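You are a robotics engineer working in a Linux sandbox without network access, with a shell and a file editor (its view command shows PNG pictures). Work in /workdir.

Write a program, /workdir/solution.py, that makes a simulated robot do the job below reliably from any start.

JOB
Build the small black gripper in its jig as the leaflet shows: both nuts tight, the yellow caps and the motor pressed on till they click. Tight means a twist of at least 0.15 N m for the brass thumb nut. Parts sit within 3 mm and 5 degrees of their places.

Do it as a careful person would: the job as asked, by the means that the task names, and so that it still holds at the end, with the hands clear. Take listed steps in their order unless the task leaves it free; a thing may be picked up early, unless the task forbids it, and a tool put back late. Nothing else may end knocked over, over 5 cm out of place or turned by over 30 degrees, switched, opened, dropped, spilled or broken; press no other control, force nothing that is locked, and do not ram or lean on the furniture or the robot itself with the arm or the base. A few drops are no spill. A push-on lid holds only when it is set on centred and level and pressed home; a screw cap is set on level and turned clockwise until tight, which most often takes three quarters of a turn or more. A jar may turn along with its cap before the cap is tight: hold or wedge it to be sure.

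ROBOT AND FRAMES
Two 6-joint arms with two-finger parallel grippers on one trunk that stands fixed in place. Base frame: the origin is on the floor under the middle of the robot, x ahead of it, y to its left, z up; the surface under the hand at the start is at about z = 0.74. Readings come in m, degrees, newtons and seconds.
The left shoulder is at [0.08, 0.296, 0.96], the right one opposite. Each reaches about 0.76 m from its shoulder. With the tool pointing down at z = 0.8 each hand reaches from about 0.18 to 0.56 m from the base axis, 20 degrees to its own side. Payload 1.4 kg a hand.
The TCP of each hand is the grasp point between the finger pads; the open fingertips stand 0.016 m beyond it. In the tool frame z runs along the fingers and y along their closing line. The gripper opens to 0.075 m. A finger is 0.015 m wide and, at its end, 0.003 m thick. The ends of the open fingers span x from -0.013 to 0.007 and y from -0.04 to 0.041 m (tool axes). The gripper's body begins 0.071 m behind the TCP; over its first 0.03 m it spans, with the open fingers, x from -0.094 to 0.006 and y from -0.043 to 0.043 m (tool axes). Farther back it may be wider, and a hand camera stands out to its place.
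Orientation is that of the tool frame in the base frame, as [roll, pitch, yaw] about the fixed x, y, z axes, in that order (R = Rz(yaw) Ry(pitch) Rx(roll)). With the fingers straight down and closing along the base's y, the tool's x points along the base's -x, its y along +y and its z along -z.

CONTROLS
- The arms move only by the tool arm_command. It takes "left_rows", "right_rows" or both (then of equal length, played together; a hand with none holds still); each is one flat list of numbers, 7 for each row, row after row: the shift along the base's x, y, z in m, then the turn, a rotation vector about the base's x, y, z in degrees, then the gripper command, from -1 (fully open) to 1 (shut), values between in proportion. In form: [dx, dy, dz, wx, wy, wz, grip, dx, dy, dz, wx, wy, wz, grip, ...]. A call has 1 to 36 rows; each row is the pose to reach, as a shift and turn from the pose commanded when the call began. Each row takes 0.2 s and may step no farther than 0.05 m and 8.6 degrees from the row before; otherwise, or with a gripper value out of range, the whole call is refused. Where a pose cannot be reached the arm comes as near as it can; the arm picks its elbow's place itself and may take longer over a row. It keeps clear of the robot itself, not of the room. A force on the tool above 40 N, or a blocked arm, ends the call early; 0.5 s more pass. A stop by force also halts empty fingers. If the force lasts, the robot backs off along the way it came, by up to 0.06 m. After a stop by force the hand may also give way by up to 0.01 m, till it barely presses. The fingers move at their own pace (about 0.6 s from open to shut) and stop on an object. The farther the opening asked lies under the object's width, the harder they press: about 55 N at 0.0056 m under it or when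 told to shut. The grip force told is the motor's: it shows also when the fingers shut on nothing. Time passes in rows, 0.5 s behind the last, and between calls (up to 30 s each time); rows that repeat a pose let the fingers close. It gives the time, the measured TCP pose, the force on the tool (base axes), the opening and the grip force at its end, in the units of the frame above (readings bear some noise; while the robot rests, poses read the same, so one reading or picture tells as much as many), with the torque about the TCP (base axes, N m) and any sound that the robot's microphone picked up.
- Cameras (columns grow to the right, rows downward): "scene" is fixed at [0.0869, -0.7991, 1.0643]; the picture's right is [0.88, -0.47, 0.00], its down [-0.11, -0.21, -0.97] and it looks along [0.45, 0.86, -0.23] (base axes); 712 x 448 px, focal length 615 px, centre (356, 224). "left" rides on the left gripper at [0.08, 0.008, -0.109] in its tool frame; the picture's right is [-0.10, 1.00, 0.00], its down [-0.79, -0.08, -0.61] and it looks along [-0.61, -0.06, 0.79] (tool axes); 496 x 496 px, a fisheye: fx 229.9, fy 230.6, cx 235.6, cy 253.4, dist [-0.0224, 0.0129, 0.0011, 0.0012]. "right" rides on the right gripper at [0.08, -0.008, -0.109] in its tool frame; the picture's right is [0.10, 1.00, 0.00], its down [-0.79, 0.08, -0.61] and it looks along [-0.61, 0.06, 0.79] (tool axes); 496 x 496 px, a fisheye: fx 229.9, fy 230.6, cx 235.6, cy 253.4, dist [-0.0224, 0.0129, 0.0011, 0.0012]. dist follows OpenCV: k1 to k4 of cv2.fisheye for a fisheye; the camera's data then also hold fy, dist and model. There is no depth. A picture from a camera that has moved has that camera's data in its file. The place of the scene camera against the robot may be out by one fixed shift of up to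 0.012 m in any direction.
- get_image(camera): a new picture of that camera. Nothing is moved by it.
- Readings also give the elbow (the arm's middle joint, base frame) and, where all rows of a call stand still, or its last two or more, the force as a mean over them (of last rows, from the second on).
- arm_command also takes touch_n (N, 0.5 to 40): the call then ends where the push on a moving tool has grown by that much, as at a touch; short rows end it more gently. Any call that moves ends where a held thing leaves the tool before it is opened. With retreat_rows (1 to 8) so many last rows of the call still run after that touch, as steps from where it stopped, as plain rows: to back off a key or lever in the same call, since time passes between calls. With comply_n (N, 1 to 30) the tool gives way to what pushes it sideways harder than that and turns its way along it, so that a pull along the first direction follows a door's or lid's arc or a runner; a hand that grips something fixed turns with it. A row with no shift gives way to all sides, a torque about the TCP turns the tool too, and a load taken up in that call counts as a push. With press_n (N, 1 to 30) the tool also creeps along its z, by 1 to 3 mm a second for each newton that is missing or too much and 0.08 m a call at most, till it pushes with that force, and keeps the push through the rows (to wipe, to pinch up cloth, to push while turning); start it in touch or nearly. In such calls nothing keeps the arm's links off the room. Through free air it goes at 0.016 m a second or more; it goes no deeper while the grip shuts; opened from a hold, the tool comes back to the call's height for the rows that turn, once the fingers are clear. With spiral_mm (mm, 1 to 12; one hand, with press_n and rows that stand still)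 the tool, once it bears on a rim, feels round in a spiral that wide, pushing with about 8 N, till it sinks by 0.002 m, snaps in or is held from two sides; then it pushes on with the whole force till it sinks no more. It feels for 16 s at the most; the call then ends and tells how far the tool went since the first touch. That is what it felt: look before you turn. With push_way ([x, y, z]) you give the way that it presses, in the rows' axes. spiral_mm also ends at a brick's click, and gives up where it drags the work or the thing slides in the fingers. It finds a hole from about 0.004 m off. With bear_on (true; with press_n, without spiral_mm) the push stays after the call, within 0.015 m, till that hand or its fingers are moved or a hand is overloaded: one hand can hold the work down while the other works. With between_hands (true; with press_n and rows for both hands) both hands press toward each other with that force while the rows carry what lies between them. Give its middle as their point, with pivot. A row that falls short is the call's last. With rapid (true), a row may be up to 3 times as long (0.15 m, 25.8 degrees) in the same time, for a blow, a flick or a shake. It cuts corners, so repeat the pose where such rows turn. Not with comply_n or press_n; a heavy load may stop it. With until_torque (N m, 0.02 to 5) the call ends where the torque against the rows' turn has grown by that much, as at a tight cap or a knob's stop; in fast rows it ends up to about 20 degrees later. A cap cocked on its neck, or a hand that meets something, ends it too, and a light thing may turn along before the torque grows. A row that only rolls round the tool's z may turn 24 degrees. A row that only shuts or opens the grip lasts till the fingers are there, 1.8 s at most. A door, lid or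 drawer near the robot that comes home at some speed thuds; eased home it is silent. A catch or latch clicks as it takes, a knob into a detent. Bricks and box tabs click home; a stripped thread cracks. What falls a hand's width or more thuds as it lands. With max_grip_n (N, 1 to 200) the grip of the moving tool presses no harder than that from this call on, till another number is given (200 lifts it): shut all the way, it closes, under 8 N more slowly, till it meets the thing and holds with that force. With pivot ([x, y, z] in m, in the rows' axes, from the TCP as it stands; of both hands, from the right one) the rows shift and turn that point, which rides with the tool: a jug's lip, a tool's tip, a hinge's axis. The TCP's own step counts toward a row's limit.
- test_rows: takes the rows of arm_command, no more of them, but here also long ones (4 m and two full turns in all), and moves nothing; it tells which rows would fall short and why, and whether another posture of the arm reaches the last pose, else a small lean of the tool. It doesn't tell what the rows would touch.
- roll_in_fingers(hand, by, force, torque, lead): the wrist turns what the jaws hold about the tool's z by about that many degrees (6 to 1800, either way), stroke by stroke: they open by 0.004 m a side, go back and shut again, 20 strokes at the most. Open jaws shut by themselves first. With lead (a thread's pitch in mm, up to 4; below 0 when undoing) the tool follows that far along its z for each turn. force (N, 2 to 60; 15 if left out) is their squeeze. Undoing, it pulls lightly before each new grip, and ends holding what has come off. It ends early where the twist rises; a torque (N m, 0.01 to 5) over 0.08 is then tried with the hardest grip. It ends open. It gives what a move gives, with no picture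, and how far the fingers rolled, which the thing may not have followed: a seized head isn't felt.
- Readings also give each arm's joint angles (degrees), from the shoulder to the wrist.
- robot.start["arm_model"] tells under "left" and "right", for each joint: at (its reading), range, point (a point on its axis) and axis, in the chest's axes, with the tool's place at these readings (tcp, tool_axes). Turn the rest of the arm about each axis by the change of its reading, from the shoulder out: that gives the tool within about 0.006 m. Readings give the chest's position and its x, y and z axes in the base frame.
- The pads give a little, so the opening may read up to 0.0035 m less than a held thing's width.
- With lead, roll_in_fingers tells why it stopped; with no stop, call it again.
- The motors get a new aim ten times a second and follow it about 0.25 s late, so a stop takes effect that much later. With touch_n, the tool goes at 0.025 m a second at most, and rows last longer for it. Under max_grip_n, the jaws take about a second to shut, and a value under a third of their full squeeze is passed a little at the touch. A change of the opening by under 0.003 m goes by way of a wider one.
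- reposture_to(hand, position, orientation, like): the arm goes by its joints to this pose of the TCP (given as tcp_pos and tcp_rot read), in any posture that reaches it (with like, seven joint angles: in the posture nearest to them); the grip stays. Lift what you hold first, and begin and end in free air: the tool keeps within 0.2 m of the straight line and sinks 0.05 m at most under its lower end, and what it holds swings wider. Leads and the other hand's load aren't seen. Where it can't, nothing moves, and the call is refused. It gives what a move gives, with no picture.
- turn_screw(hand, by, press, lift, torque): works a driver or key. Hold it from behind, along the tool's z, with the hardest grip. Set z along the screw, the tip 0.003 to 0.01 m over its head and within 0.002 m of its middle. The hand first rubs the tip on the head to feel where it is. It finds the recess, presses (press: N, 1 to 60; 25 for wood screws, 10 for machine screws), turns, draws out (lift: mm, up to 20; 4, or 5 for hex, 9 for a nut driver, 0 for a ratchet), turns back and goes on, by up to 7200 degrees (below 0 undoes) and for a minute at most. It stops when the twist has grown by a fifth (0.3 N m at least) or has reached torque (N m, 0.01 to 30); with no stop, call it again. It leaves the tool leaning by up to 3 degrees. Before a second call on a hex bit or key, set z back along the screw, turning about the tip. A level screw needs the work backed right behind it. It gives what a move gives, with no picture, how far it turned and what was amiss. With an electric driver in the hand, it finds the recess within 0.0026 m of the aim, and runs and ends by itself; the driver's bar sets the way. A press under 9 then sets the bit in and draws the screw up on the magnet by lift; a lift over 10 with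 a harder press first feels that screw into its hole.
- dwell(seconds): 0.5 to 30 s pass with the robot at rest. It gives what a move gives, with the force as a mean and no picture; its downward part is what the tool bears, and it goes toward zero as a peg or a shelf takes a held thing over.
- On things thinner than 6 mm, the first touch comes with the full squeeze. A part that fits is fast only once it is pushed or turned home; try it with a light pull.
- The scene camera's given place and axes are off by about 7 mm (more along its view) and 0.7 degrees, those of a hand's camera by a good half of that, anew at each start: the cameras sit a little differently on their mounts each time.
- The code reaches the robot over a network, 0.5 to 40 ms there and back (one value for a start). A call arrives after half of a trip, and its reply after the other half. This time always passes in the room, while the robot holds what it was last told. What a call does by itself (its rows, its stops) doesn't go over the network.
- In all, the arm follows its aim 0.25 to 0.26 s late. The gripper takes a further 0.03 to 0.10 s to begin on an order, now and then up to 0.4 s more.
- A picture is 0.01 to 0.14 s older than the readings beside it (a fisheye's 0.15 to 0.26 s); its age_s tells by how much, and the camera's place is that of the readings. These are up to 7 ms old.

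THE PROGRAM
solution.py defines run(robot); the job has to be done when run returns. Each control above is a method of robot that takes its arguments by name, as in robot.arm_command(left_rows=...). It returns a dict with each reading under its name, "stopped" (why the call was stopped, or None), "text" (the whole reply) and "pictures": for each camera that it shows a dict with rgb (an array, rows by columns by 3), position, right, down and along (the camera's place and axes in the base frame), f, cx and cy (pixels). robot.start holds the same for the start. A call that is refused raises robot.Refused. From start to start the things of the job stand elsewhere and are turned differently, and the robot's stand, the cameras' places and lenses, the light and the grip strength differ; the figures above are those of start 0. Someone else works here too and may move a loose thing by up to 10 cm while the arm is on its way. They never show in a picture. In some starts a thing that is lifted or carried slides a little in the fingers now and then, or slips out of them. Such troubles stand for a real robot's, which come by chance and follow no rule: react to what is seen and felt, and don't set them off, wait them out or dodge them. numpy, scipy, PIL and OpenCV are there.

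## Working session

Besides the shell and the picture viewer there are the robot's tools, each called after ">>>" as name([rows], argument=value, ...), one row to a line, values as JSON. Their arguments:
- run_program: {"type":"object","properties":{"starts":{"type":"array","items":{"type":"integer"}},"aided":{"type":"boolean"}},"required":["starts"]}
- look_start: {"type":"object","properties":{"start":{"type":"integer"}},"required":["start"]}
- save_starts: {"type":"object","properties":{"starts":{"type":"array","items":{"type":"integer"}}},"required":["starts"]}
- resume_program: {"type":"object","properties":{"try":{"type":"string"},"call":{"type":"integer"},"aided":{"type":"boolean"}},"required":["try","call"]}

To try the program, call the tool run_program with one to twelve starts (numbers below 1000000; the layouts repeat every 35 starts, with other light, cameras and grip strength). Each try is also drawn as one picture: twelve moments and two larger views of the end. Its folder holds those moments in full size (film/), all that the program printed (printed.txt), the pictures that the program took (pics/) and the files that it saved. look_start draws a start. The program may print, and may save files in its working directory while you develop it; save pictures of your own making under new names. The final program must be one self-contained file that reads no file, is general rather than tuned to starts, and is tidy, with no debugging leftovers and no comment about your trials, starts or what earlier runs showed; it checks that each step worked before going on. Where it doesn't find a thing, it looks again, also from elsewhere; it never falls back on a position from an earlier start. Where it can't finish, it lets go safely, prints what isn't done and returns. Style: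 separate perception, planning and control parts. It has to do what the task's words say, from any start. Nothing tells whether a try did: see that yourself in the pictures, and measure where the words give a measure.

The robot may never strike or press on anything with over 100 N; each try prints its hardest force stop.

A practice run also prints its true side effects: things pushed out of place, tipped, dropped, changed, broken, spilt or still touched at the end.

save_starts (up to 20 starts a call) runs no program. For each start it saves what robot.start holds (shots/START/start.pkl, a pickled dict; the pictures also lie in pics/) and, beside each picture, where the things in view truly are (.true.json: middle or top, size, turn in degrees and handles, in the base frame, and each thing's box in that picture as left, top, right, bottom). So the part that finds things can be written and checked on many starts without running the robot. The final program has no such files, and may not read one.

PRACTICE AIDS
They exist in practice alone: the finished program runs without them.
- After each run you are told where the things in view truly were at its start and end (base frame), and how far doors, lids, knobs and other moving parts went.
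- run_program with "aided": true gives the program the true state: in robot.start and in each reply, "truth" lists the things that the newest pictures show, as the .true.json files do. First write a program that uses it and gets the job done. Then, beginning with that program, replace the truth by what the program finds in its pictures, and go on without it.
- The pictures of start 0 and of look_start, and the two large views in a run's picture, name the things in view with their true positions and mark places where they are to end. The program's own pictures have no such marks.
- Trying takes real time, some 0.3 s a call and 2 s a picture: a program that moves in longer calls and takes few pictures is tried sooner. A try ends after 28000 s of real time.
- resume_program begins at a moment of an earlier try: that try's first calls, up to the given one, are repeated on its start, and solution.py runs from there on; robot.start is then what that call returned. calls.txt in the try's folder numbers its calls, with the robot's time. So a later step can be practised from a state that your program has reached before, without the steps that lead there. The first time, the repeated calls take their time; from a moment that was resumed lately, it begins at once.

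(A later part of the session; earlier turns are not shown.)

>>> run_program(starts=[78,80,83,88,70,71,72,77,82,86,87,89], aided=true)

```text
start 78: the program ran to its end; ended at 1542 s after 898 calls; force stops 0; side effects: none; picture: runs/028_start78/film.png
truly, at the start (base frame, m): gripper body middle [0.597, 0.274, 0.757], turned -83.0 degrees; brass gear link middle [0.491, 0.351, 0.752], turned -92.0 degrees; idler link middle [0.411, 0.365, 0.752], turned -31.0 degrees; left gripper finger middle [0.671, 0.516, 0.753], turned -108.0 degrees; finger pad middle [0.546, 0.426, 0.748], turned -94.0 degrees; steel gear link middle [0.458, -0.179, 0.752], turned -52.0 degrees; idler link middle [0.556, -0.065, 0.752], turned -130.0 degrees; right gripper finger middle [0.588, -0.297, 0.753], turned 71.0 degrees; finger pad middle [0.385, -0.173, 0.748], turned -150.0 degrees; drive pinion middle [0.431, 0.173, 0.751], turned 44.0 degrees; gear sensor middle [0.46, -0.071, 0.744], turned -129.0 degrees; gripper cover middle [0.601, -0.184, 0.743], turned -1.0 degrees; pin cap middle [0.457, 0.255, 0.746], turned -97.0 degrees; pin cap middle [0.405, 0.469, 0.746], turned 165.0 degrees; brass thumb nut middle [0.361, -0.299, 0.748], turned -100.0 degrees; pin cap middle [0.395, -0.023, 0.746], turned 167.0 degrees
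truly, at the end (base frame, m): gripper body middle [0.517, 0.084, 0.767], turned -90.0 degrees; brass gear link middle [0.54, 0.112, 0.77], turned 50.0 degrees; idler link middle [0.568, 0.108, 0.77], turned 50.0 degrees; left gripper finger middle [0.595, 0.12, 0.779], turned -89.0 degrees; finger pad middle [0.624, 0.063, 0.782], turned -91.0 degrees; steel gear link middle [0.54, 0.056, 0.77], turned -50.0 degrees; idler link middle [0.567, 0.06, 0.77], turned -50.0 degrees; right gripper finger middle [0.594, 0.049, 0.779], turned -91.0 degrees; finger pad middle [0.625, 0.106, 0.782], turned -91.0 degrees; drive pinion middle [0.504, 0.101, 0.769], turned 17.0 degrees; gear sensor middle [0.501, 0.067, 0.762], turned -90.0 degrees; gripper cover middle [0.526, 0.085, 0.77], turned -90.0 degrees; pin cap middle [0.557, 0.133, 0.781], turned -127.0 degrees; pin cap middle [0.581, 0.125, 0.781], turned 137.0 degrees; brass thumb nut middle [0.503, 0.131, 0.781], turned -167.0 degrees; pin cap middle [0.581, 0.044, 0.781], turned 138.0 degrees
right finger: the part lies otherwise than it did
right finger: the part lies otherwise than it did
real 2949 cpu 40

start 80: the program ran to its end; ended at 1579 s after 890 calls; force stops 0; side effects: none; picture: runs/028_start80/film.png
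truly, at the start (base frame, m): gripper body middle [0.545, 0.19, 0.758], turned -86.0 degrees; brass gear link middle [0.529, 0.323, 0.752], turned -92.0 degrees; idler link middle [0.512, 0.422, 0.752], turned -31.0 degrees; left gripper finger middle [0.378, 0.258, 0.753], turned -167.0 degrees; finger pad middle [0.441, 0.283, 0.748], turned -35.0 degrees; steel gear link middle [0.483, -0.314, 0.752], turned 45.0 degrees; idler link middle [0.594, -0.25, 0.752], turned 30.0 degrees; right gripper finger middle [0.61, -0.448, 0.753], turned -93.0 degrees; finger pad middle [0.414, -0.113, 0.748], turned -119.0 degrees; drive pinion middle [0.461, 0.13, 0.751], turned -84.0 degrees; gear sensor middle [0.353, 0.077, 0.744], turned 132.0 degrees; gripper cover middle [0.452, -0.203, 0.743], turned -16.0 degrees; pin cap middle [0.391, 0.436, 0.746], turned 127.0 degrees; pin cap middle [0.654, 0.145, 0.746], turned 16.0 degrees; brass thumb nut middle [0.405, 0.018, 0.748], turned -95.0 degrees; pin cap middle [0.279, -0.303, 0.746], turned -178.0 degrees
truly, at the end (base frame, m): gripper body middle [0.517, -0.015, 0.767], turned -91.0 degrees; idler link middle [0.568, -0.039, 0.77], turned -49.0 degrees; left gripper finger middle [0.595, 0.02, 0.779], turned -90.0 degrees; finger pad middle [0.624, -0.035, 0.782], turned 90.0 degrees; steel gear link middle [0.54, -0.043, 0.77], turned -50.0 degrees; idler link middle [0.568, 0.009, 0.77], turned 50.0 degrees; right gripper finger middle [0.594, -0.049, 0.779], turned -90.0 degrees; finger pad middle [0.624, 0.006, 0.782], turned -92.0 degrees; gripper cover middle [0.526, -0.015, 0.77], turned -91.0 degrees; pin cap middle [0.581, 0.025, 0.781], turned 94.0 degrees; pin cap middle [0.557, -0.063, 0.781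], turned -36.0 degrees; brass thumb nut middle [0.503, 0.032, 0.781], turned 175.0 degrees; pin cap middle [0.558, 0.033, 0.781], turned -71.0 degrees; pin cap middle [0.581, -0.055, 0.781], turned -73.0 degrees; brass thumb nut middle [0.501, -0.06, 0.781], turned -112.0 degrees; gripper motor middle [0.504, 0.002, 0.792], turned -60.0 degrees
real 2984 cpu 40

start 83: the program ran to its end; ended at 975 s after 601 calls; force stops 0; side effects: none; picture: runs/028_start83/film.png
truly, at the start (base frame, m): gripper body middle [0.645, 0.162, 0.757], turned -72.0 degrees; brass gear link middle [0.509, 0.299, 0.752], turned 71.0 degrees; idler link middle [0.397, 0.444, 0.752], turned -43.0 degrees; left gripper finger middle [0.543, 0.437, 0.753], turned 23.0 degrees; finger pad middle [0.332, 0.364, 0.748], turned 38.0 degrees; steel gear link middle [0.562, -0.3, 0.752], turned 33.0 degrees; idler link middle [0.486, -0.432, 0.752], turned -17.0 degrees; right gripper finger middle [0.67, -0.165, 0.753], turned -11.0 degrees; finger pad middle [0.738, -0.336, 0.748], turned -22.0 degrees; drive pinion middle [0.437, 0.116, 0.751], turned -69.0 degrees; gear sensor middle [0.373, 0.042, 0.744], turned -109.0 degrees; gripper cover middle [0.542, -0.19, 0.743], turned -90.0 degrees; pin cap middle [0.493, 0.129, 0.746], turned 170.0 degrees; pin cap middle [0.462, 0.448, 0.746], turned 47.0 degrees; brass thumb nut middle [0.347, -0.124, 0.748], turned -176.0 degrees; pin cap middle [0.321, -0.273, 0.746], turned -156.0 degrees
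truly, at the end (base frame, m): gripper body middle [0.516, -0.015, 0.767], turned -90.0 degrees; brass gear link middle [0.54, 0.013, 0.77], turned 50.0 degrees; idler link middle [0.567, -0.04, 0.77], turned -50.0 degrees; left gripper finger middle [0.594, 0.019, 0.779], turned -91.0 degrees; finger pad middle [0.623, 0.005, 0.782], turned 90.0 degrees; steel gear link middle [0.54, -0.043, 0.77], turned -50.0 degrees; idler link middle [0.567, 0.009, 0.77], turned 50.0 degrees; right gripper finger middle [0.594, -0.051, 0.779], turned -91.0 degrees; finger pad middle [0.624, -0.038, 0.782], turned 91.0 degrees; drive pinion middle [0.503, 0.001, 0.769], turned -126.0 degrees; gear sensor middle [0.501, -0.033, 0.762], turned -90.0 degrees; gripper cover middle [0.542, -0.19, 0.743], turned -90.0 degrees; pin cap middle [0.581, 0.025, 0.781], turned 135.0 degrees; pin cap middle [0.557, 0.033, 0.781], turned 18.0 degrees; brass thumb nut middle [0.347, -0.124, 0.748], turned -176.0 degrees; pin cap middle [0.581, -0.056, 0.781], turned 178.0 degrees
left idler cap: the part lies otherwise than it did
right pad: the part is no longer where it was
right pad: a pose is out of reach
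right pad: the part has not stayed in its seat
right pad: a pose is out of reach
right pad: a move was cut short
thin reach" if parts else "to be seen"))
<run_path>.GivenUp: there is no pad within reach

real 1297 cpu 49

start 88: the program ran to its end; ended at 1586 s after 895 calls; force stops 0; side effects: none; picture: runs/028_start88/film.png
truly, at the start (base frame, m): gripper body middle [0.498, 0.214, 0.757], turned 87.0 degrees; brass gear link middle [0.243, 0.461, 0.752], turned 27.0 degrees; idler link middle [0.357, 0.074, 0.752], turned -104.0 degrees; left gripper finger middle [0.593, 0.29, 0.753], turned -177.0 degrees; finger pad middle [0.477, 0.33, 0.748], turned 17.0 degrees; steel gear link middle [0.294, -0.046, 0.752], turned -168.0 degrees; idler link middle [0.471, -0.27, 0.752], turned -163.0 degrees; right gripper finger middle [0.523, -0.377, 0.753], turned -14.0 degrees; finger pad middle [0.637, -0.272, 0.748], turned 109.0 degrees; drive pinion middle [0.317, 0.355, 0.751], turned -23.0 degrees; gear sensor middle [0.371, 0.448, 0.744], turned 78.0 degrees; gripper cover middle [0.472, -0.148, 0.743], turned 32.0 degrees; pin cap middle [0.459, 0.51, 0.746], turned -114.0 degrees; pin cap middle [0.42, 0.213, 0.746], turned -121.0 degrees; brass thumb nut middle [0.271, -0.269, 0.748], turned -154.0 degrees; pin cap middle [0.425, -0.398, 0.746], turned 0.0 degrees
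truly, at the end (base frame, m): gripper body middle [0.466, 0.035, 0.767], turned -90.0 degrees; brass gear link middle [0.49, 0.063, 0.77], turned 49.0 degrees; idler link middle [0.518, 0.059, 0.77], turned 49.0 degrees; left gripper finger middle [0.545, 0.069, 0.779], turned -90.0 degrees; finger pad middle [0.574, 0.056, 0.782], turned 90.0 degrees; steel gear link middle [0.489, 0.007, 0.77], turned -50.0 degrees; idler link middle [0.517, 0.011, 0.77], turned -50.0 degrees; right gripper finger middle [0.543, 0.0, 0.779], turned -90.0 degrees; finger pad middle [0.573, 0.014, 0.782], turned 91.0 degrees; drive pinion middle [0.453, 0.051, 0.769], turned -127.0 degrees; gripper cover middle [0.476, 0.035, 0.77], turned -90.0 degrees; pin cap middle [0.532, 0.074, 0.781], turned -167.0 degrees; pin cap middle [0.507, 0.083, 0.781], turned -153.0 degrees; brass thumb nut middle [0.452, -0.011, 0.781], turned 101.0 degrees; pin cap middle [0.531, -0.005, 0.781], turned 10.0 degrees; pin cap middle [0.506, -0.013, 0.781], turned 10.0 degrees
real 2964 cpu 40

start 70: the program ran to its end; ended at 1582 s after 885 calls; force stops 0; side effects: none; picture: runs/028_start70/film.png
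truly, at the start (base frame, m): gripper body middle [0.536, 0.123, 0.758], turned 13.0 degrees; brass gear link middle [0.484, 0.366, 0.752], turned -152.0 degrees; idler link middle [0.516, 0.219, 0.752], turned 177.0 degrees; left gripper finger middle [0.291, 0.037, 0.753], turned 92.0 degrees; finger pad middle [0.569, 0.315, 0.748], turned 148.0 degrees; steel gear link middle [0.56, -0.334, 0.752], turned 36.0 degrees; idler link middle [0.427, -0.251, 0.752], turned 6.0 degrees; right gripper finger middle [0.429, -0.172, 0.753], turned -69.0 degrees; finger pad middle [0.529, -0.176, 0.748], turned 38.0 degrees; drive pinion middle [0.348, 0.14, 0.751], turned 93.0 degrees; gear sensor middle [0.355, 0.1, 0.744], turned 176.0 degrees; gripper cover middle [0.298, -0.115, 0.743], turned 46.0 degrees; pin cap middle [0.365, 0.329, 0.746], turned 79.0 degrees; pin cap middle [0.53, 0.29, 0.746], turned -152.0 degrees; brass thumb nut middle [0.439, -0.344, 0.748], turned 112.0 degrees; pin cap middle [0.584, -0.16, 0.746], turned -115.0 degrees
truly, at the end (base frame, m): gripper body middle [0.466, -0.015, 0.767], turned -91.0 degrees; brass gear link middle [0.49, 0.012, 0.77], turned 49.0 degrees; idler link middle [0.517, -0.04, 0.77], turned -50.0 degrees; left gripper finger middle [0.545, 0.02, 0.779], turned -89.0 degrees; finger pad middle [0.575, 0.006, 0.782], turned 89.0 degrees; steel gear link middle [0.489, -0.044, 0.77], turned -50.0 degrees; idler link middle [0.518, 0.008, 0.77], turned 50.0 degrees; right gripper finger middle [0.544, -0.05, 0.779], turned -89.0 degrees; finger pad middle [0.574, -0.036, 0.782], turned 91.0 degrees; drive pinion middle [0.454, 0.002, 0.769], turned 19.0 degrees; gripper cover middle [0.476, -0.015, 0.77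], turned -91.0 degrees; pin cap middle [0.507, 0.033, 0.781], turned 28.0 degrees; pin cap middle [0.531, 0.024, 0.781], turned 136.0 degrees; brass thumb nut middle [0.451, -0.061, 0.781], turned 43.0 degrees; pin cap middle [0.506, -0.064, 0.781], turned -125.0 degrees; pin cap middle [0.531, -0.056, 0.781], turned 172.0 degrees
left gear link: the part lies otherwise than it did
real 3052 cpu 39

start 71: the program ran to its end; ended at 1463 s after 829 calls; force stops 0; side effects: none; picture: runs/028_start71/film.png
truly, at the start (base frame, m): gripper body middle [0.429, 0.178, 0.757], turned -89.0 degrees; brass gear link middle [0.353, 0.04, 0.752], turned -56.0 degrees; idler link middle [0.543, 0.133, 0.752], turned 121.0 degrees; left gripper finger middle [0.625, 0.186, 0.753], turned 169.0 degrees; finger pad middle [0.491, 0.291, 0.748], turned 34.0 degrees; steel gear link middle [0.342, -0.191, 0.752], turned 155.0 degrees; idler link middle [0.334, -0.435, 0.752], turned 91.0 degrees; right gripper finger middle [0.541, -0.442, 0.753], turned 151.0 degrees; finger pad middle [0.525, -0.246, 0.748], turned 47.0 degrees; drive pinion middle [0.235, 0.437, 0.751], turned 161.0 degrees; gear sensor middle [0.591, 0.34, 0.744], turned 37.0 degrees; gripper cover middle [0.257, -0.298, 0.743], turned -172.0 degrees; pin cap middle [0.349, 0.331, 0.746], turned 60.0 degrees; pin cap middle [0.543, 0.292, 0.746], turned 39.0 degrees; brass thumb nut middle [0.432, -0.182, 0.748], turned 58.0 degrees; pin cap middle [0.457, -0.375, 0.746], turned 79.0 degrees
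truly, at the end (base frame, m): gripper body middle [0.467, -0.015, 0.767], turned -91.0 degrees; brass gear link middle [0.49, 0.013, 0.77], turned 49.0 degrees; idler link middle [0.517, -0.039, 0.77], turned -51.0 degrees; left gripper finger middle [0.545, 0.019, 0.779], turned -91.0 degrees; finger pad middle [0.574, 0.004, 0.782], turned 89.0 degrees; steel gear link middle [0.489, -0.043, 0.77], turned -51.0 degrees; idler link middle [0.518, 0.009, 0.77], turned 49.0 degrees; right gripper finger middle [0.543, -0.05, 0.779], turned -89.0 degrees; finger pad middle [0.573, -0.035, 0.782], turned 91.0 degrees; drive pinion middle [0.454, 0.002, 0.769], turned -92.0 degrees; gripper cover middle [0.476, -0.015, 0.77], turned -91.0 degrees; pin cap middle [0.508, 0.033, 0.781], turned 10.0 degrees; pin cap middle [0.506, -0.064, 0.781], turned -31.0 degrees; brass thumb nut middle [0.453, 0.032, 0.781], turned 50.0 degrees; pin cap middle [0.53, -0.056, 0.781], turned 88.0 degrees; pin cap middle [0.532, 0.025, 0.781], turned -137.0 degrees
real 2876 cpu 39

start 72: the program ran to its end; ended at 1524 s after 868 calls; force stops 0; side effects: none; picture: runs/028_start72/film.png
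truly, at the start (base frame, m): gripper body middle [0.595, 0.289, 0.757], turned -128.0 degrees; brass gear link middle [0.381, 0.348, 0.752], turned -3.0 degrees; idler link middle [0.45, 0.569, 0.752], turned -166.0 degrees; left gripper finger middle [0.66, 0.492, 0.753], turned 36.0 degrees; finger pad middle [0.3, 0.158, 0.748], turned 165.0 degrees; steel gear link middle [0.5, -0.196, 0.752], turned 56.0 degrees; idler link middle [0.393, -0.034, 0.752], turned 29.0 degrees; right gripper finger middle [0.49, -0.082, 0.753], turned -93.0 degrees; finger pad middle [0.602, -0.095, 0.748], turned 158.0 degrees; drive pinion middle [0.384, 0.135, 0.751], turned -116.0 degrees; gear sensor middle [0.419, 0.397, 0.744], turned -48.0 degrees; gripper cover middle [0.339, -0.357, 0.743], turned 80.0 degrees; pin cap middle [0.492, 0.488, 0.746], turned 157.0 degrees; pin cap middle [0.262, 0.354, 0.746], turned -153.0 degrees; brass thumb nut middle [0.289, -0.086, 0.748], turned -83.0 degrees; pin cap middle [0.431, -0.14, 0.746], turned -103.0 degrees
truly, at the end (base frame, m): gripper body middle [0.516, 0.086, 0.767], turned -91.0 degrees; brass gear link middle [0.54, 0.113, 0.77], turned 49.0 degrees; idler link middle [0.567, 0.061, 0.77], turned -51.0 degrees; left gripper finger middle [0.595, 0.12, 0.779], turned -90.0 degrees; finger pad middle [0.625, 0.105, 0.782], turned -90.0 degrees; steel gear link middle [0.539, 0.057, 0.77], turned -51.0 degrees; idler link middle [0.568, 0.109, 0.77], turned 49.0 degrees; right gripper finger middle [0.593, 0.05, 0.779], turned -91.0 degrees; finger pad middle [0.623, 0.063, 0.782], turned -90.0 degrees; drive pinion middle [0.503, 0.102, 0.769], turned 163.0 degrees; gripper cover middle [0.525, 0.086,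 0.77], turned -91.0 degrees; pin cap middle [0.557, 0.134, 0.781], turned 107.0 degrees; pin cap middle [0.556, 0.037, 0.781], turned 98.0 degrees; brass thumb nut middle [0.502, 0.132, 0.781], turned -95.0 degrees; pin cap middle [0.582, 0.125, 0.781], turned -94.0 degrees; pin cap middle [0.58, 0.045, 0.781], turned -169.0 degrees
real 3120 cpu 38

start 77: the program ran to its end; ended at 1443 s after 827 calls; force stops 0; side effects: none; picture: runs/028_start77/film.png
truly, at the start (base frame, m): gripper body middle [0.448, 0.271, 0.758], turned -97.0 degrees; brass gear link middle [0.625, 0.407, 0.752], turned -90.0 degrees; idler link middle [0.424, 0.184, 0.752], turned 171.0 degrees; left gripper finger middle [0.561, 0.55, 0.753], turned 3.0 degrees; finger pad middle [0.358, 0.449, 0.748], turned 132.0 degrees; steel gear link middle [0.372, 0.094, 0.752], turned 103.0 degrees; idler link middle [0.255, -0.06, 0.752], turned 67.0 degrees; right gripper finger middle [0.563, -0.265, 0.753], turned -131.0 degrees; finger pad middle [0.375, -0.066, 0.748], turned 1.0 degrees; drive pinion middle [0.354, 0.395, 0.751], turned -66.0 degrees; gear sensor middle [0.63, 0.137, 0.744], turned -136.0 degrees; gripper cover middle [0.439, -0.239, 0.743], turned -91.0 degrees; pin cap middle [0.292, 0.386, 0.746], turned 14.0 degrees; pin cap middle [0.294, 0.202, 0.746], turned 166.0 degrees; brass thumb nut middle [0.437, -0.092, 0.748], turned -121.0 degrees; pin cap middle [0.336, -0.228, 0.746], turned -110.0 degrees
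truly, at the end (base frame, m): gripper body middle [0.466, 0.085, 0.767], turned -91.0 degrees; brass gear link middle [0.49, 0.113, 0.77], turned 49.0 degrees; idler link middle [0.518, 0.061, 0.77], turned -50.0 degrees; left gripper finger middle [0.545, 0.12, 0.779], turned -89.0 degrees; finger pad middle [0.575, 0.063, 0.782], turned 89.0 degrees; steel gear link middle [0.49, 0.057, 0.77], turned -50.0 degrees; idler link middle [0.518, 0.109, 0.77], turned 49.0 degrees; right gripper finger middle [0.545, 0.05, 0.779], turned -91.0 degrees; finger pad middle [0.575, 0.107, 0.782], turned 90.0 degrees; drive pinion middle [0.454, 0.102, 0.769], turned -162.0 degrees; gripper cover middle [0.476, 0.085, 0.77], turned -91.0 degrees; pin cap middle [0.508, 0.133, 0.781], turned -36.0 degrees; pin cap middle [0.532, 0.125, 0.781], turned 56.0 degrees; brass thumb nut middle [0.453, 0.132, 0.781], turned 158.0 degrees; pin cap middle [0.507, 0.037, 0.781], turned -78.0 degrees; pin cap middle [0.531, 0.045, 0.781], turned -111.0 degrees
right gear link: the part lies otherwise than it did
real 2849 cpu 40

start 82: the program ran to its end; ended at 1507 s after 871 calls; force stops 0; side effects: none; picture: runs/028_start82/film.png
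truly, at the start (base frame, m): gripper body middle [0.673, 0.159, 0.757], turned 138.0 degrees; brass gear link middle [0.63, 0.331, 0.752], turned -149.0 degrees; idler link middle [0.367, 0.137, 0.752], turned 75.0 degrees; left gripper finger middle [0.657, 0.472, 0.753], turned -106.0 degrees; finger pad middle [0.554, 0.299, 0.748], turned 158.0 degrees; steel gear link middle [0.493, -0.165, 0.752], turned -10.0 degrees; idler link middle [0.474, -0.243, 0.752], turned 3.0 degrees; right gripper finger middle [0.664, -0.09, 0.753], turned 72.0 degrees; finger pad middle [0.358, 0.01, 0.748], turned 110.0 degrees; drive pinion middle [0.446, 0.297, 0.751], turned -133.0 degrees; gear sensor middle [0.503, 0.357, 0.744], turned -15.0 degrees; gripper cover middle [0.34, -0.135, 0.743], turned -123.0 degrees; pin cap middle [0.416, 0.099, 0.746], turned 62.0 degrees; pin cap middle [0.524, 0.227, 0.746], turned 7.0 degrees; brass thumb nut middle [0.639, -0.176, 0.748], turned -101.0 degrees; pin cap middle [0.647, -0.273, 0.746], turned -111.0 degrees
truly, at the end (base frame, m): gripper body middle [0.517, 0.034, 0.767], turned -90.0 degrees; brass gear link middle [0.54, 0.062, 0.77], turned 50.0 degrees; idler link middle [0.568, 0.058, 0.77], turned 50.0 degrees; left gripper finger middle [0.594, 0.069, 0.779], turned -89.0 degrees; finger pad middle [0.624, 0.013, 0.782], turned 90.0 degrees; steel gear link middle [0.54, 0.006, 0.77], turned -50.0 degrees; idler link middle [0.567, 0.01, 0.77], turned -50.0 degrees; right gripper finger middle [0.594, -0.001, 0.779], turned -90.0 degrees; finger pad middle [0.624, 0.056, 0.782], turned 89.0 degrees; drive pinion middle [0.504, 0.05, 0.769], turned 161.0 degrees; gear sensor middle [0.501, 0.016, 0.762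], turned -90.0 degrees; gripper cover middle [0.527, 0.034, 0.77], turned -90.0 degrees; pin cap middle [0.581, 0.074, 0.781], turned 32.0 degrees; pin cap middle [0.557, 0.083, 0.781], turned -22.0 degrees; brass thumb nut middle [0.502, -0.012, 0.781], turned -167.0 degrees; pin cap middle [0.557, -0.014, 0.781], turned -100.0 degrees
real 3011 cpu 39

start 86: the program ran to its end; ended at 1891 s after 1057 calls; force stops 0; side effects: none; picture: runs/028_start86/film.png
truly, at the start (base frame, m): gripper body middle [0.638, 0.175, 0.757], turned 163.0 degrees; brass gear link middle [0.385, 0.178, 0.752], turned -72.0 degrees; idler link middle [0.465, 0.176, 0.752], turned 70.0 degrees; left gripper finger middle [0.578, 0.418, 0.753], turned -63.0 degrees; finger pad middle [0.276, 0.186, 0.748], turned 45.0 degrees; steel gear link middle [0.537, -0.248, 0.752], turned -117.0 degrees; idler link middle [0.383, -0.38, 0.752], turned 64.0 degrees; right gripper finger middle [0.544, -0.397, 0.753], turned 93.0 degrees; finger pad middle [0.515, -0.155, 0.748], turned -85.0 degrees; drive pinion middle [0.337, 0.021, 0.751], turned 152.0 degrees; gear sensor middle [0.491, -0.1, 0.744], turned 25.0 degrees; gripper cover middle [0.752, -0.177, 0.743], turned 100.0 degrees; pin cap middle [0.484, 0.246, 0.746], turned 72.0 degrees; pin cap middle [0.555, 0.352, 0.746], turned 4.0 degrees; brass thumb nut middle [0.419, 0.015, 0.748], turned -10.0 degrees; pin cap middle [0.573, -0.154, 0.746], turned 62.0 degrees
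truly, at the end (base frame, m): gripper body middle [0.516, 0.034, 0.767], turned -91.0 degrees; brass gear link middle [0.54, 0.062, 0.77], turned 50.0 degrees; idler link middle [0.567, 0.01, 0.77], turned -50.0 degrees; left gripper finger middle [0.594, 0.068, 0.779], turned -91.0 degrees; finger pad middle [0.623, 0.054, 0.782], turned 91.0 degrees; steel gear link middle [0.539, 0.006, 0.77], turned -50.0 degrees; idler link middle [0.567, 0.058, 0.77], turned 49.0 degrees; right gripper finger middle [0.594, -0.001, 0.779], turned -90.0 degrees; finger pad middle [0.624, 0.014, 0.782], turned -90.0 degrees; drive pinion middle [0.503, 0.051, 0.769], turned 90.0 degrees; gripper cover middle [0.525, 0.035, 0.77], turned -91.0 degrees; pin cap middle [0.557, 0.082, 0.781], turned 20.0 degrees; pin cap middle [0.581, 0.074, 0.781], turned -48.0 degrees; brass thumb nut middle [0.502, 0.081, 0.781], turned -92.0 degrees; pin cap middle [0.557, -0.014, 0.781], turned 91.0 degrees; pin cap middle [0.581, -0.006, 0.781], turned -23.0 degrees
right gear link: the part lies otherwise than it did
right pad: the part does not go on
right pad: the part does not go on
real 3537 cpu 41

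start 87: the program ran to its end; ended at 477 s after 272 calls; force stops 0; side effects: none; picture: runs/028_start87/film.png
truly, at the start (base frame, m): gripper body middle [0.551, 0.21, 0.758], turned -90.0 degrees; brass gear link middle [0.361, 0.11, 0.752], turned -173.0 degrees; idler link middle [0.658, 0.173, 0.752], turned -160.0 degrees; left gripper finger middle [0.452, 0.409, 0.753], turned 178.0 degrees; finger pad middle [0.659, 0.346, 0.748], turned 101.0 degrees; steel gear link middle [0.732, -0.198, 0.752], turned 173.0 degrees; idler link middle [0.633, -0.111, 0.752], turned -103.0 degrees; right gripper finger middle [0.452, -0.119, 0.753], turned 13.0 degrees; finger pad middle [0.539, -0.147, 0.748], turned -150.0 degrees; drive pinion middle [0.649, 0.277, 0.751], turned 45.0 degrees; gear sensor middle [0.481, 0.479, 0.744], turned 165.0 degrees; gripper cover middle [0.368, -0.371, 0.743], turned -156.0 degrees; pin cap middle [0.532, 0.442, 0.746], turned -20.0 degrees; pin cap middle [0.386, 0.271, 0.746], turned -14.0 degrees; brass thumb nut middle [0.577, -0.238, 0.748], turned 88.0 degrees; pin cap middle [0.536, -0.292, 0.746], turned -148.0 degrees
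truly, at the end (base frame, m): gripper body middle [0.516, 0.035, 0.768], turned -90.0 degrees; brass gear link middle [0.375, 0.116, 0.754], turned -115.0 degrees; idler link middle [0.658, 0.173, 0.752], turned -160.0 degrees; left gripper finger middle [0.452, 0.409, 0.753], turned 178.0 degrees; finger pad middle [0.659, 0.346, 0.748], turned 101.0 degrees; steel gear link middle [0.732, -0.198, 0.752], turned 173.0 degrees; idler link middle [0.633, -0.111, 0.752], turned -103.0 degrees; right gripper finger middle [0.452, -0.119, 0.753], turned 13.0 degrees; finger pad middle [0.539, -0.147, 0.748], turned -150.0 degrees; drive pinion middle [0.649, 0.277, 0.751], turned 45.0 degrees; gear sensor middle [0.481, 0.479, 0.744], turned 165.0 degrees; gripper cover middle [0.368, -0.371, 0.743], turned -156.0 degrees; pin cap middle [0.532, 0.442, 0.746], turned -20.0 degrees; pin cap middle [0.386, 0.271, 0.746], turned -14.0 degrees; brass thumb nut middle [0.577, -0.238, 0.748], turned 88.0 degrees; pin cap middle [0.536, -0.292, 0.746], turned -148.0 degrees
left gear link: the part slipped out of the fingers
left gear link: the part is no longer where it was
left gear link: the part is no longer where it was
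left gear link: the part is no longer where it was
left gear link: the part is no longer where it was
left gear link: the part is no longer where it was
left gear link: the part is no longer where it was
left gear link: the part is no longer where it was
left gear link: the part is no longer where it was
left gear link: the part is no longer where it was
left gear link: the part is no longer where it was
left gear link: the part is no longer where it was
left gear link: the part is no longer where it was
left gear link: the part is no longer where it was
left gear link: the part is no longer where it was
left gear link: the part is no longer where it was
left gear link: the part is no longer where it was
left gear link: the part is no longer where it was
left gear link: the part is no longer where it was
left gear link: the part is no longer where it was
ivenUp("too many attempts have failed")
<run_path>.GivenUp: too many attempts have failed

real 484 cpu 44

start 89: the program ran to its end; ended at 1623 s after 925 calls; force stops 0; side effects: none; picture: runs/028_start89/film.png
truly, at the start (base frame, m): gripper body middle [0.578, 0.137, 0.758], turned -85.0 degrees; brass gear link middle [0.638, 0.299, 0.752], turned -97.0 degrees; idler link middle [0.683, 0.168, 0.752], turned -90.0 degrees; left gripper finger middle [0.412, 0.261, 0.753], turned -67.0 degrees; finger pad middle [0.47, 0.365, 0.748], turned 174.0 degrees; steel gear link middle [0.532, -0.234, 0.752], turned -136.0 degrees; idler link middle [0.388, -0.35, 0.752], turned 98.0 degrees; right gripper finger middle [0.651, -0.47, 0.753], turned -71.0 degrees; finger pad middle [0.411, -0.498, 0.748], turned 58.0 degrees; drive pinion middle [0.371, 0.007, 0.751], turned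 -126.0 degrees; gear sensor middle [0.562, 0.231, 0.744], turned 170.0 degrees; gripper cover middle [0.495, -0.392, 0.743], turned 162.0 degrees; pin cap middle [0.401, 0.322, 0.746], turned -24.0 degrees; pin cap middle [0.521, 0.304, 0.746], turned 93.0 degrees; brass thumb nut middle [0.334, -0.224, 0.748], turned 103.0 degrees; pin cap middle [0.391, -0.067, 0.746], turned 178.0 degrees
truly, at the end (base frame, m): gripper body middle [0.517, -0.065, 0.767], turned -91.0 degrees; brass gear link middle [0.541, -0.037, 0.77], turned 49.0 degrees; idler link middle [0.567, -0.089, 0.77], turned -49.0 degrees; left gripper finger middle [0.595, -0.031, 0.779], turned -90.0 degrees; finger pad middle [0.624, -0.087, 0.782], turned -90.0 degrees; steel gear link middle [0.54, -0.093, 0.77], turned -49.0 degrees; idler link middle [0.568, -0.041, 0.77], turned 50.0 degrees; right gripper finger middle [0.594, -0.1, 0.779], turned -91.0 degrees; finger pad middle [0.624, -0.045, 0.782], turned 90.0 degrees; drive pinion middle [0.504, -0.048, 0.769], turned -132.0 degrees; gripper cover middle [0.526, -0.066, 0.77], turned -91.0 degrees; pin cap middle [0.581, -0.105, 0.781], turned -37.0 degrees; pin cap middle [0.557, -0.113, 0.781], turned 82.0 degrees; brass thumb nut middle [0.503, -0.019, 0.781], turned 79.0 degrees; pin cap middle [0.581, -0.025, 0.781], turned -175.0 degrees; pin cap middle [0.558, -0.017, 0.781], turned 179.0 degrees
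real 3189 cpu 39
```

```bash
cd /workdir && ls && ls src dev && wc -l src/*.py && ls -d runs/* 2>/dev/null | tail -15
```

```text
dev
old
pics
runs
shots
solution.py
src
start0
dev:
build.py
ed.py
ends.py
fitfing.py
fitjig.py
fitkin.py
fitkin2.py
fitkin3.py
fitparts.py
fitround.py
fits.py
harness.py
intr.py
kin0.py
lg
load.py
m.py
mkins.py
mkset.py
moves.py
nuts.py
pk
rect0.py
slides.py
sm.py
st
t_cal.py
t_det.py
t_fake.py
t_ins.py
t_plan.py
t_reach.py
t_seat.py
util0.py
x1.py
x2.py
x_survey.py

src:
a_geometry.py
b_shape.py
c_arm.py
c_things.py
d_vision.py
e_calibrate.py
f_detect.py
g_bench.py
h_terrain.py
i_grasps.py
j_routes.py
m_rig.py
n_builder.py
   106 src/a_geometry.py
   190 src/b_shape.py
    97 src/c_arm.py
   163 src/c_things.py
   199 src/d_vision.py
   141 src/e_calibrate.py
   179 src/f_detect.py
    75 src/g_bench.py
    67 src/h_terrain.py
   219 src/i_grasps.py
    65 src/j_routes.py
   143 src/m_rig.py
   542 src/n_builder.py
  2186 total
runs/026_start88
runs/027_start80
runs/028_start70
runs/028_start71
runs/028_start72
runs/028_start77
runs/028_start78
runs/028_start80
runs/028_start82
runs/028_start83
runs/028_start86
runs/028_start87
runs/028_start88
runs/028_start89
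runs/index.txt
```

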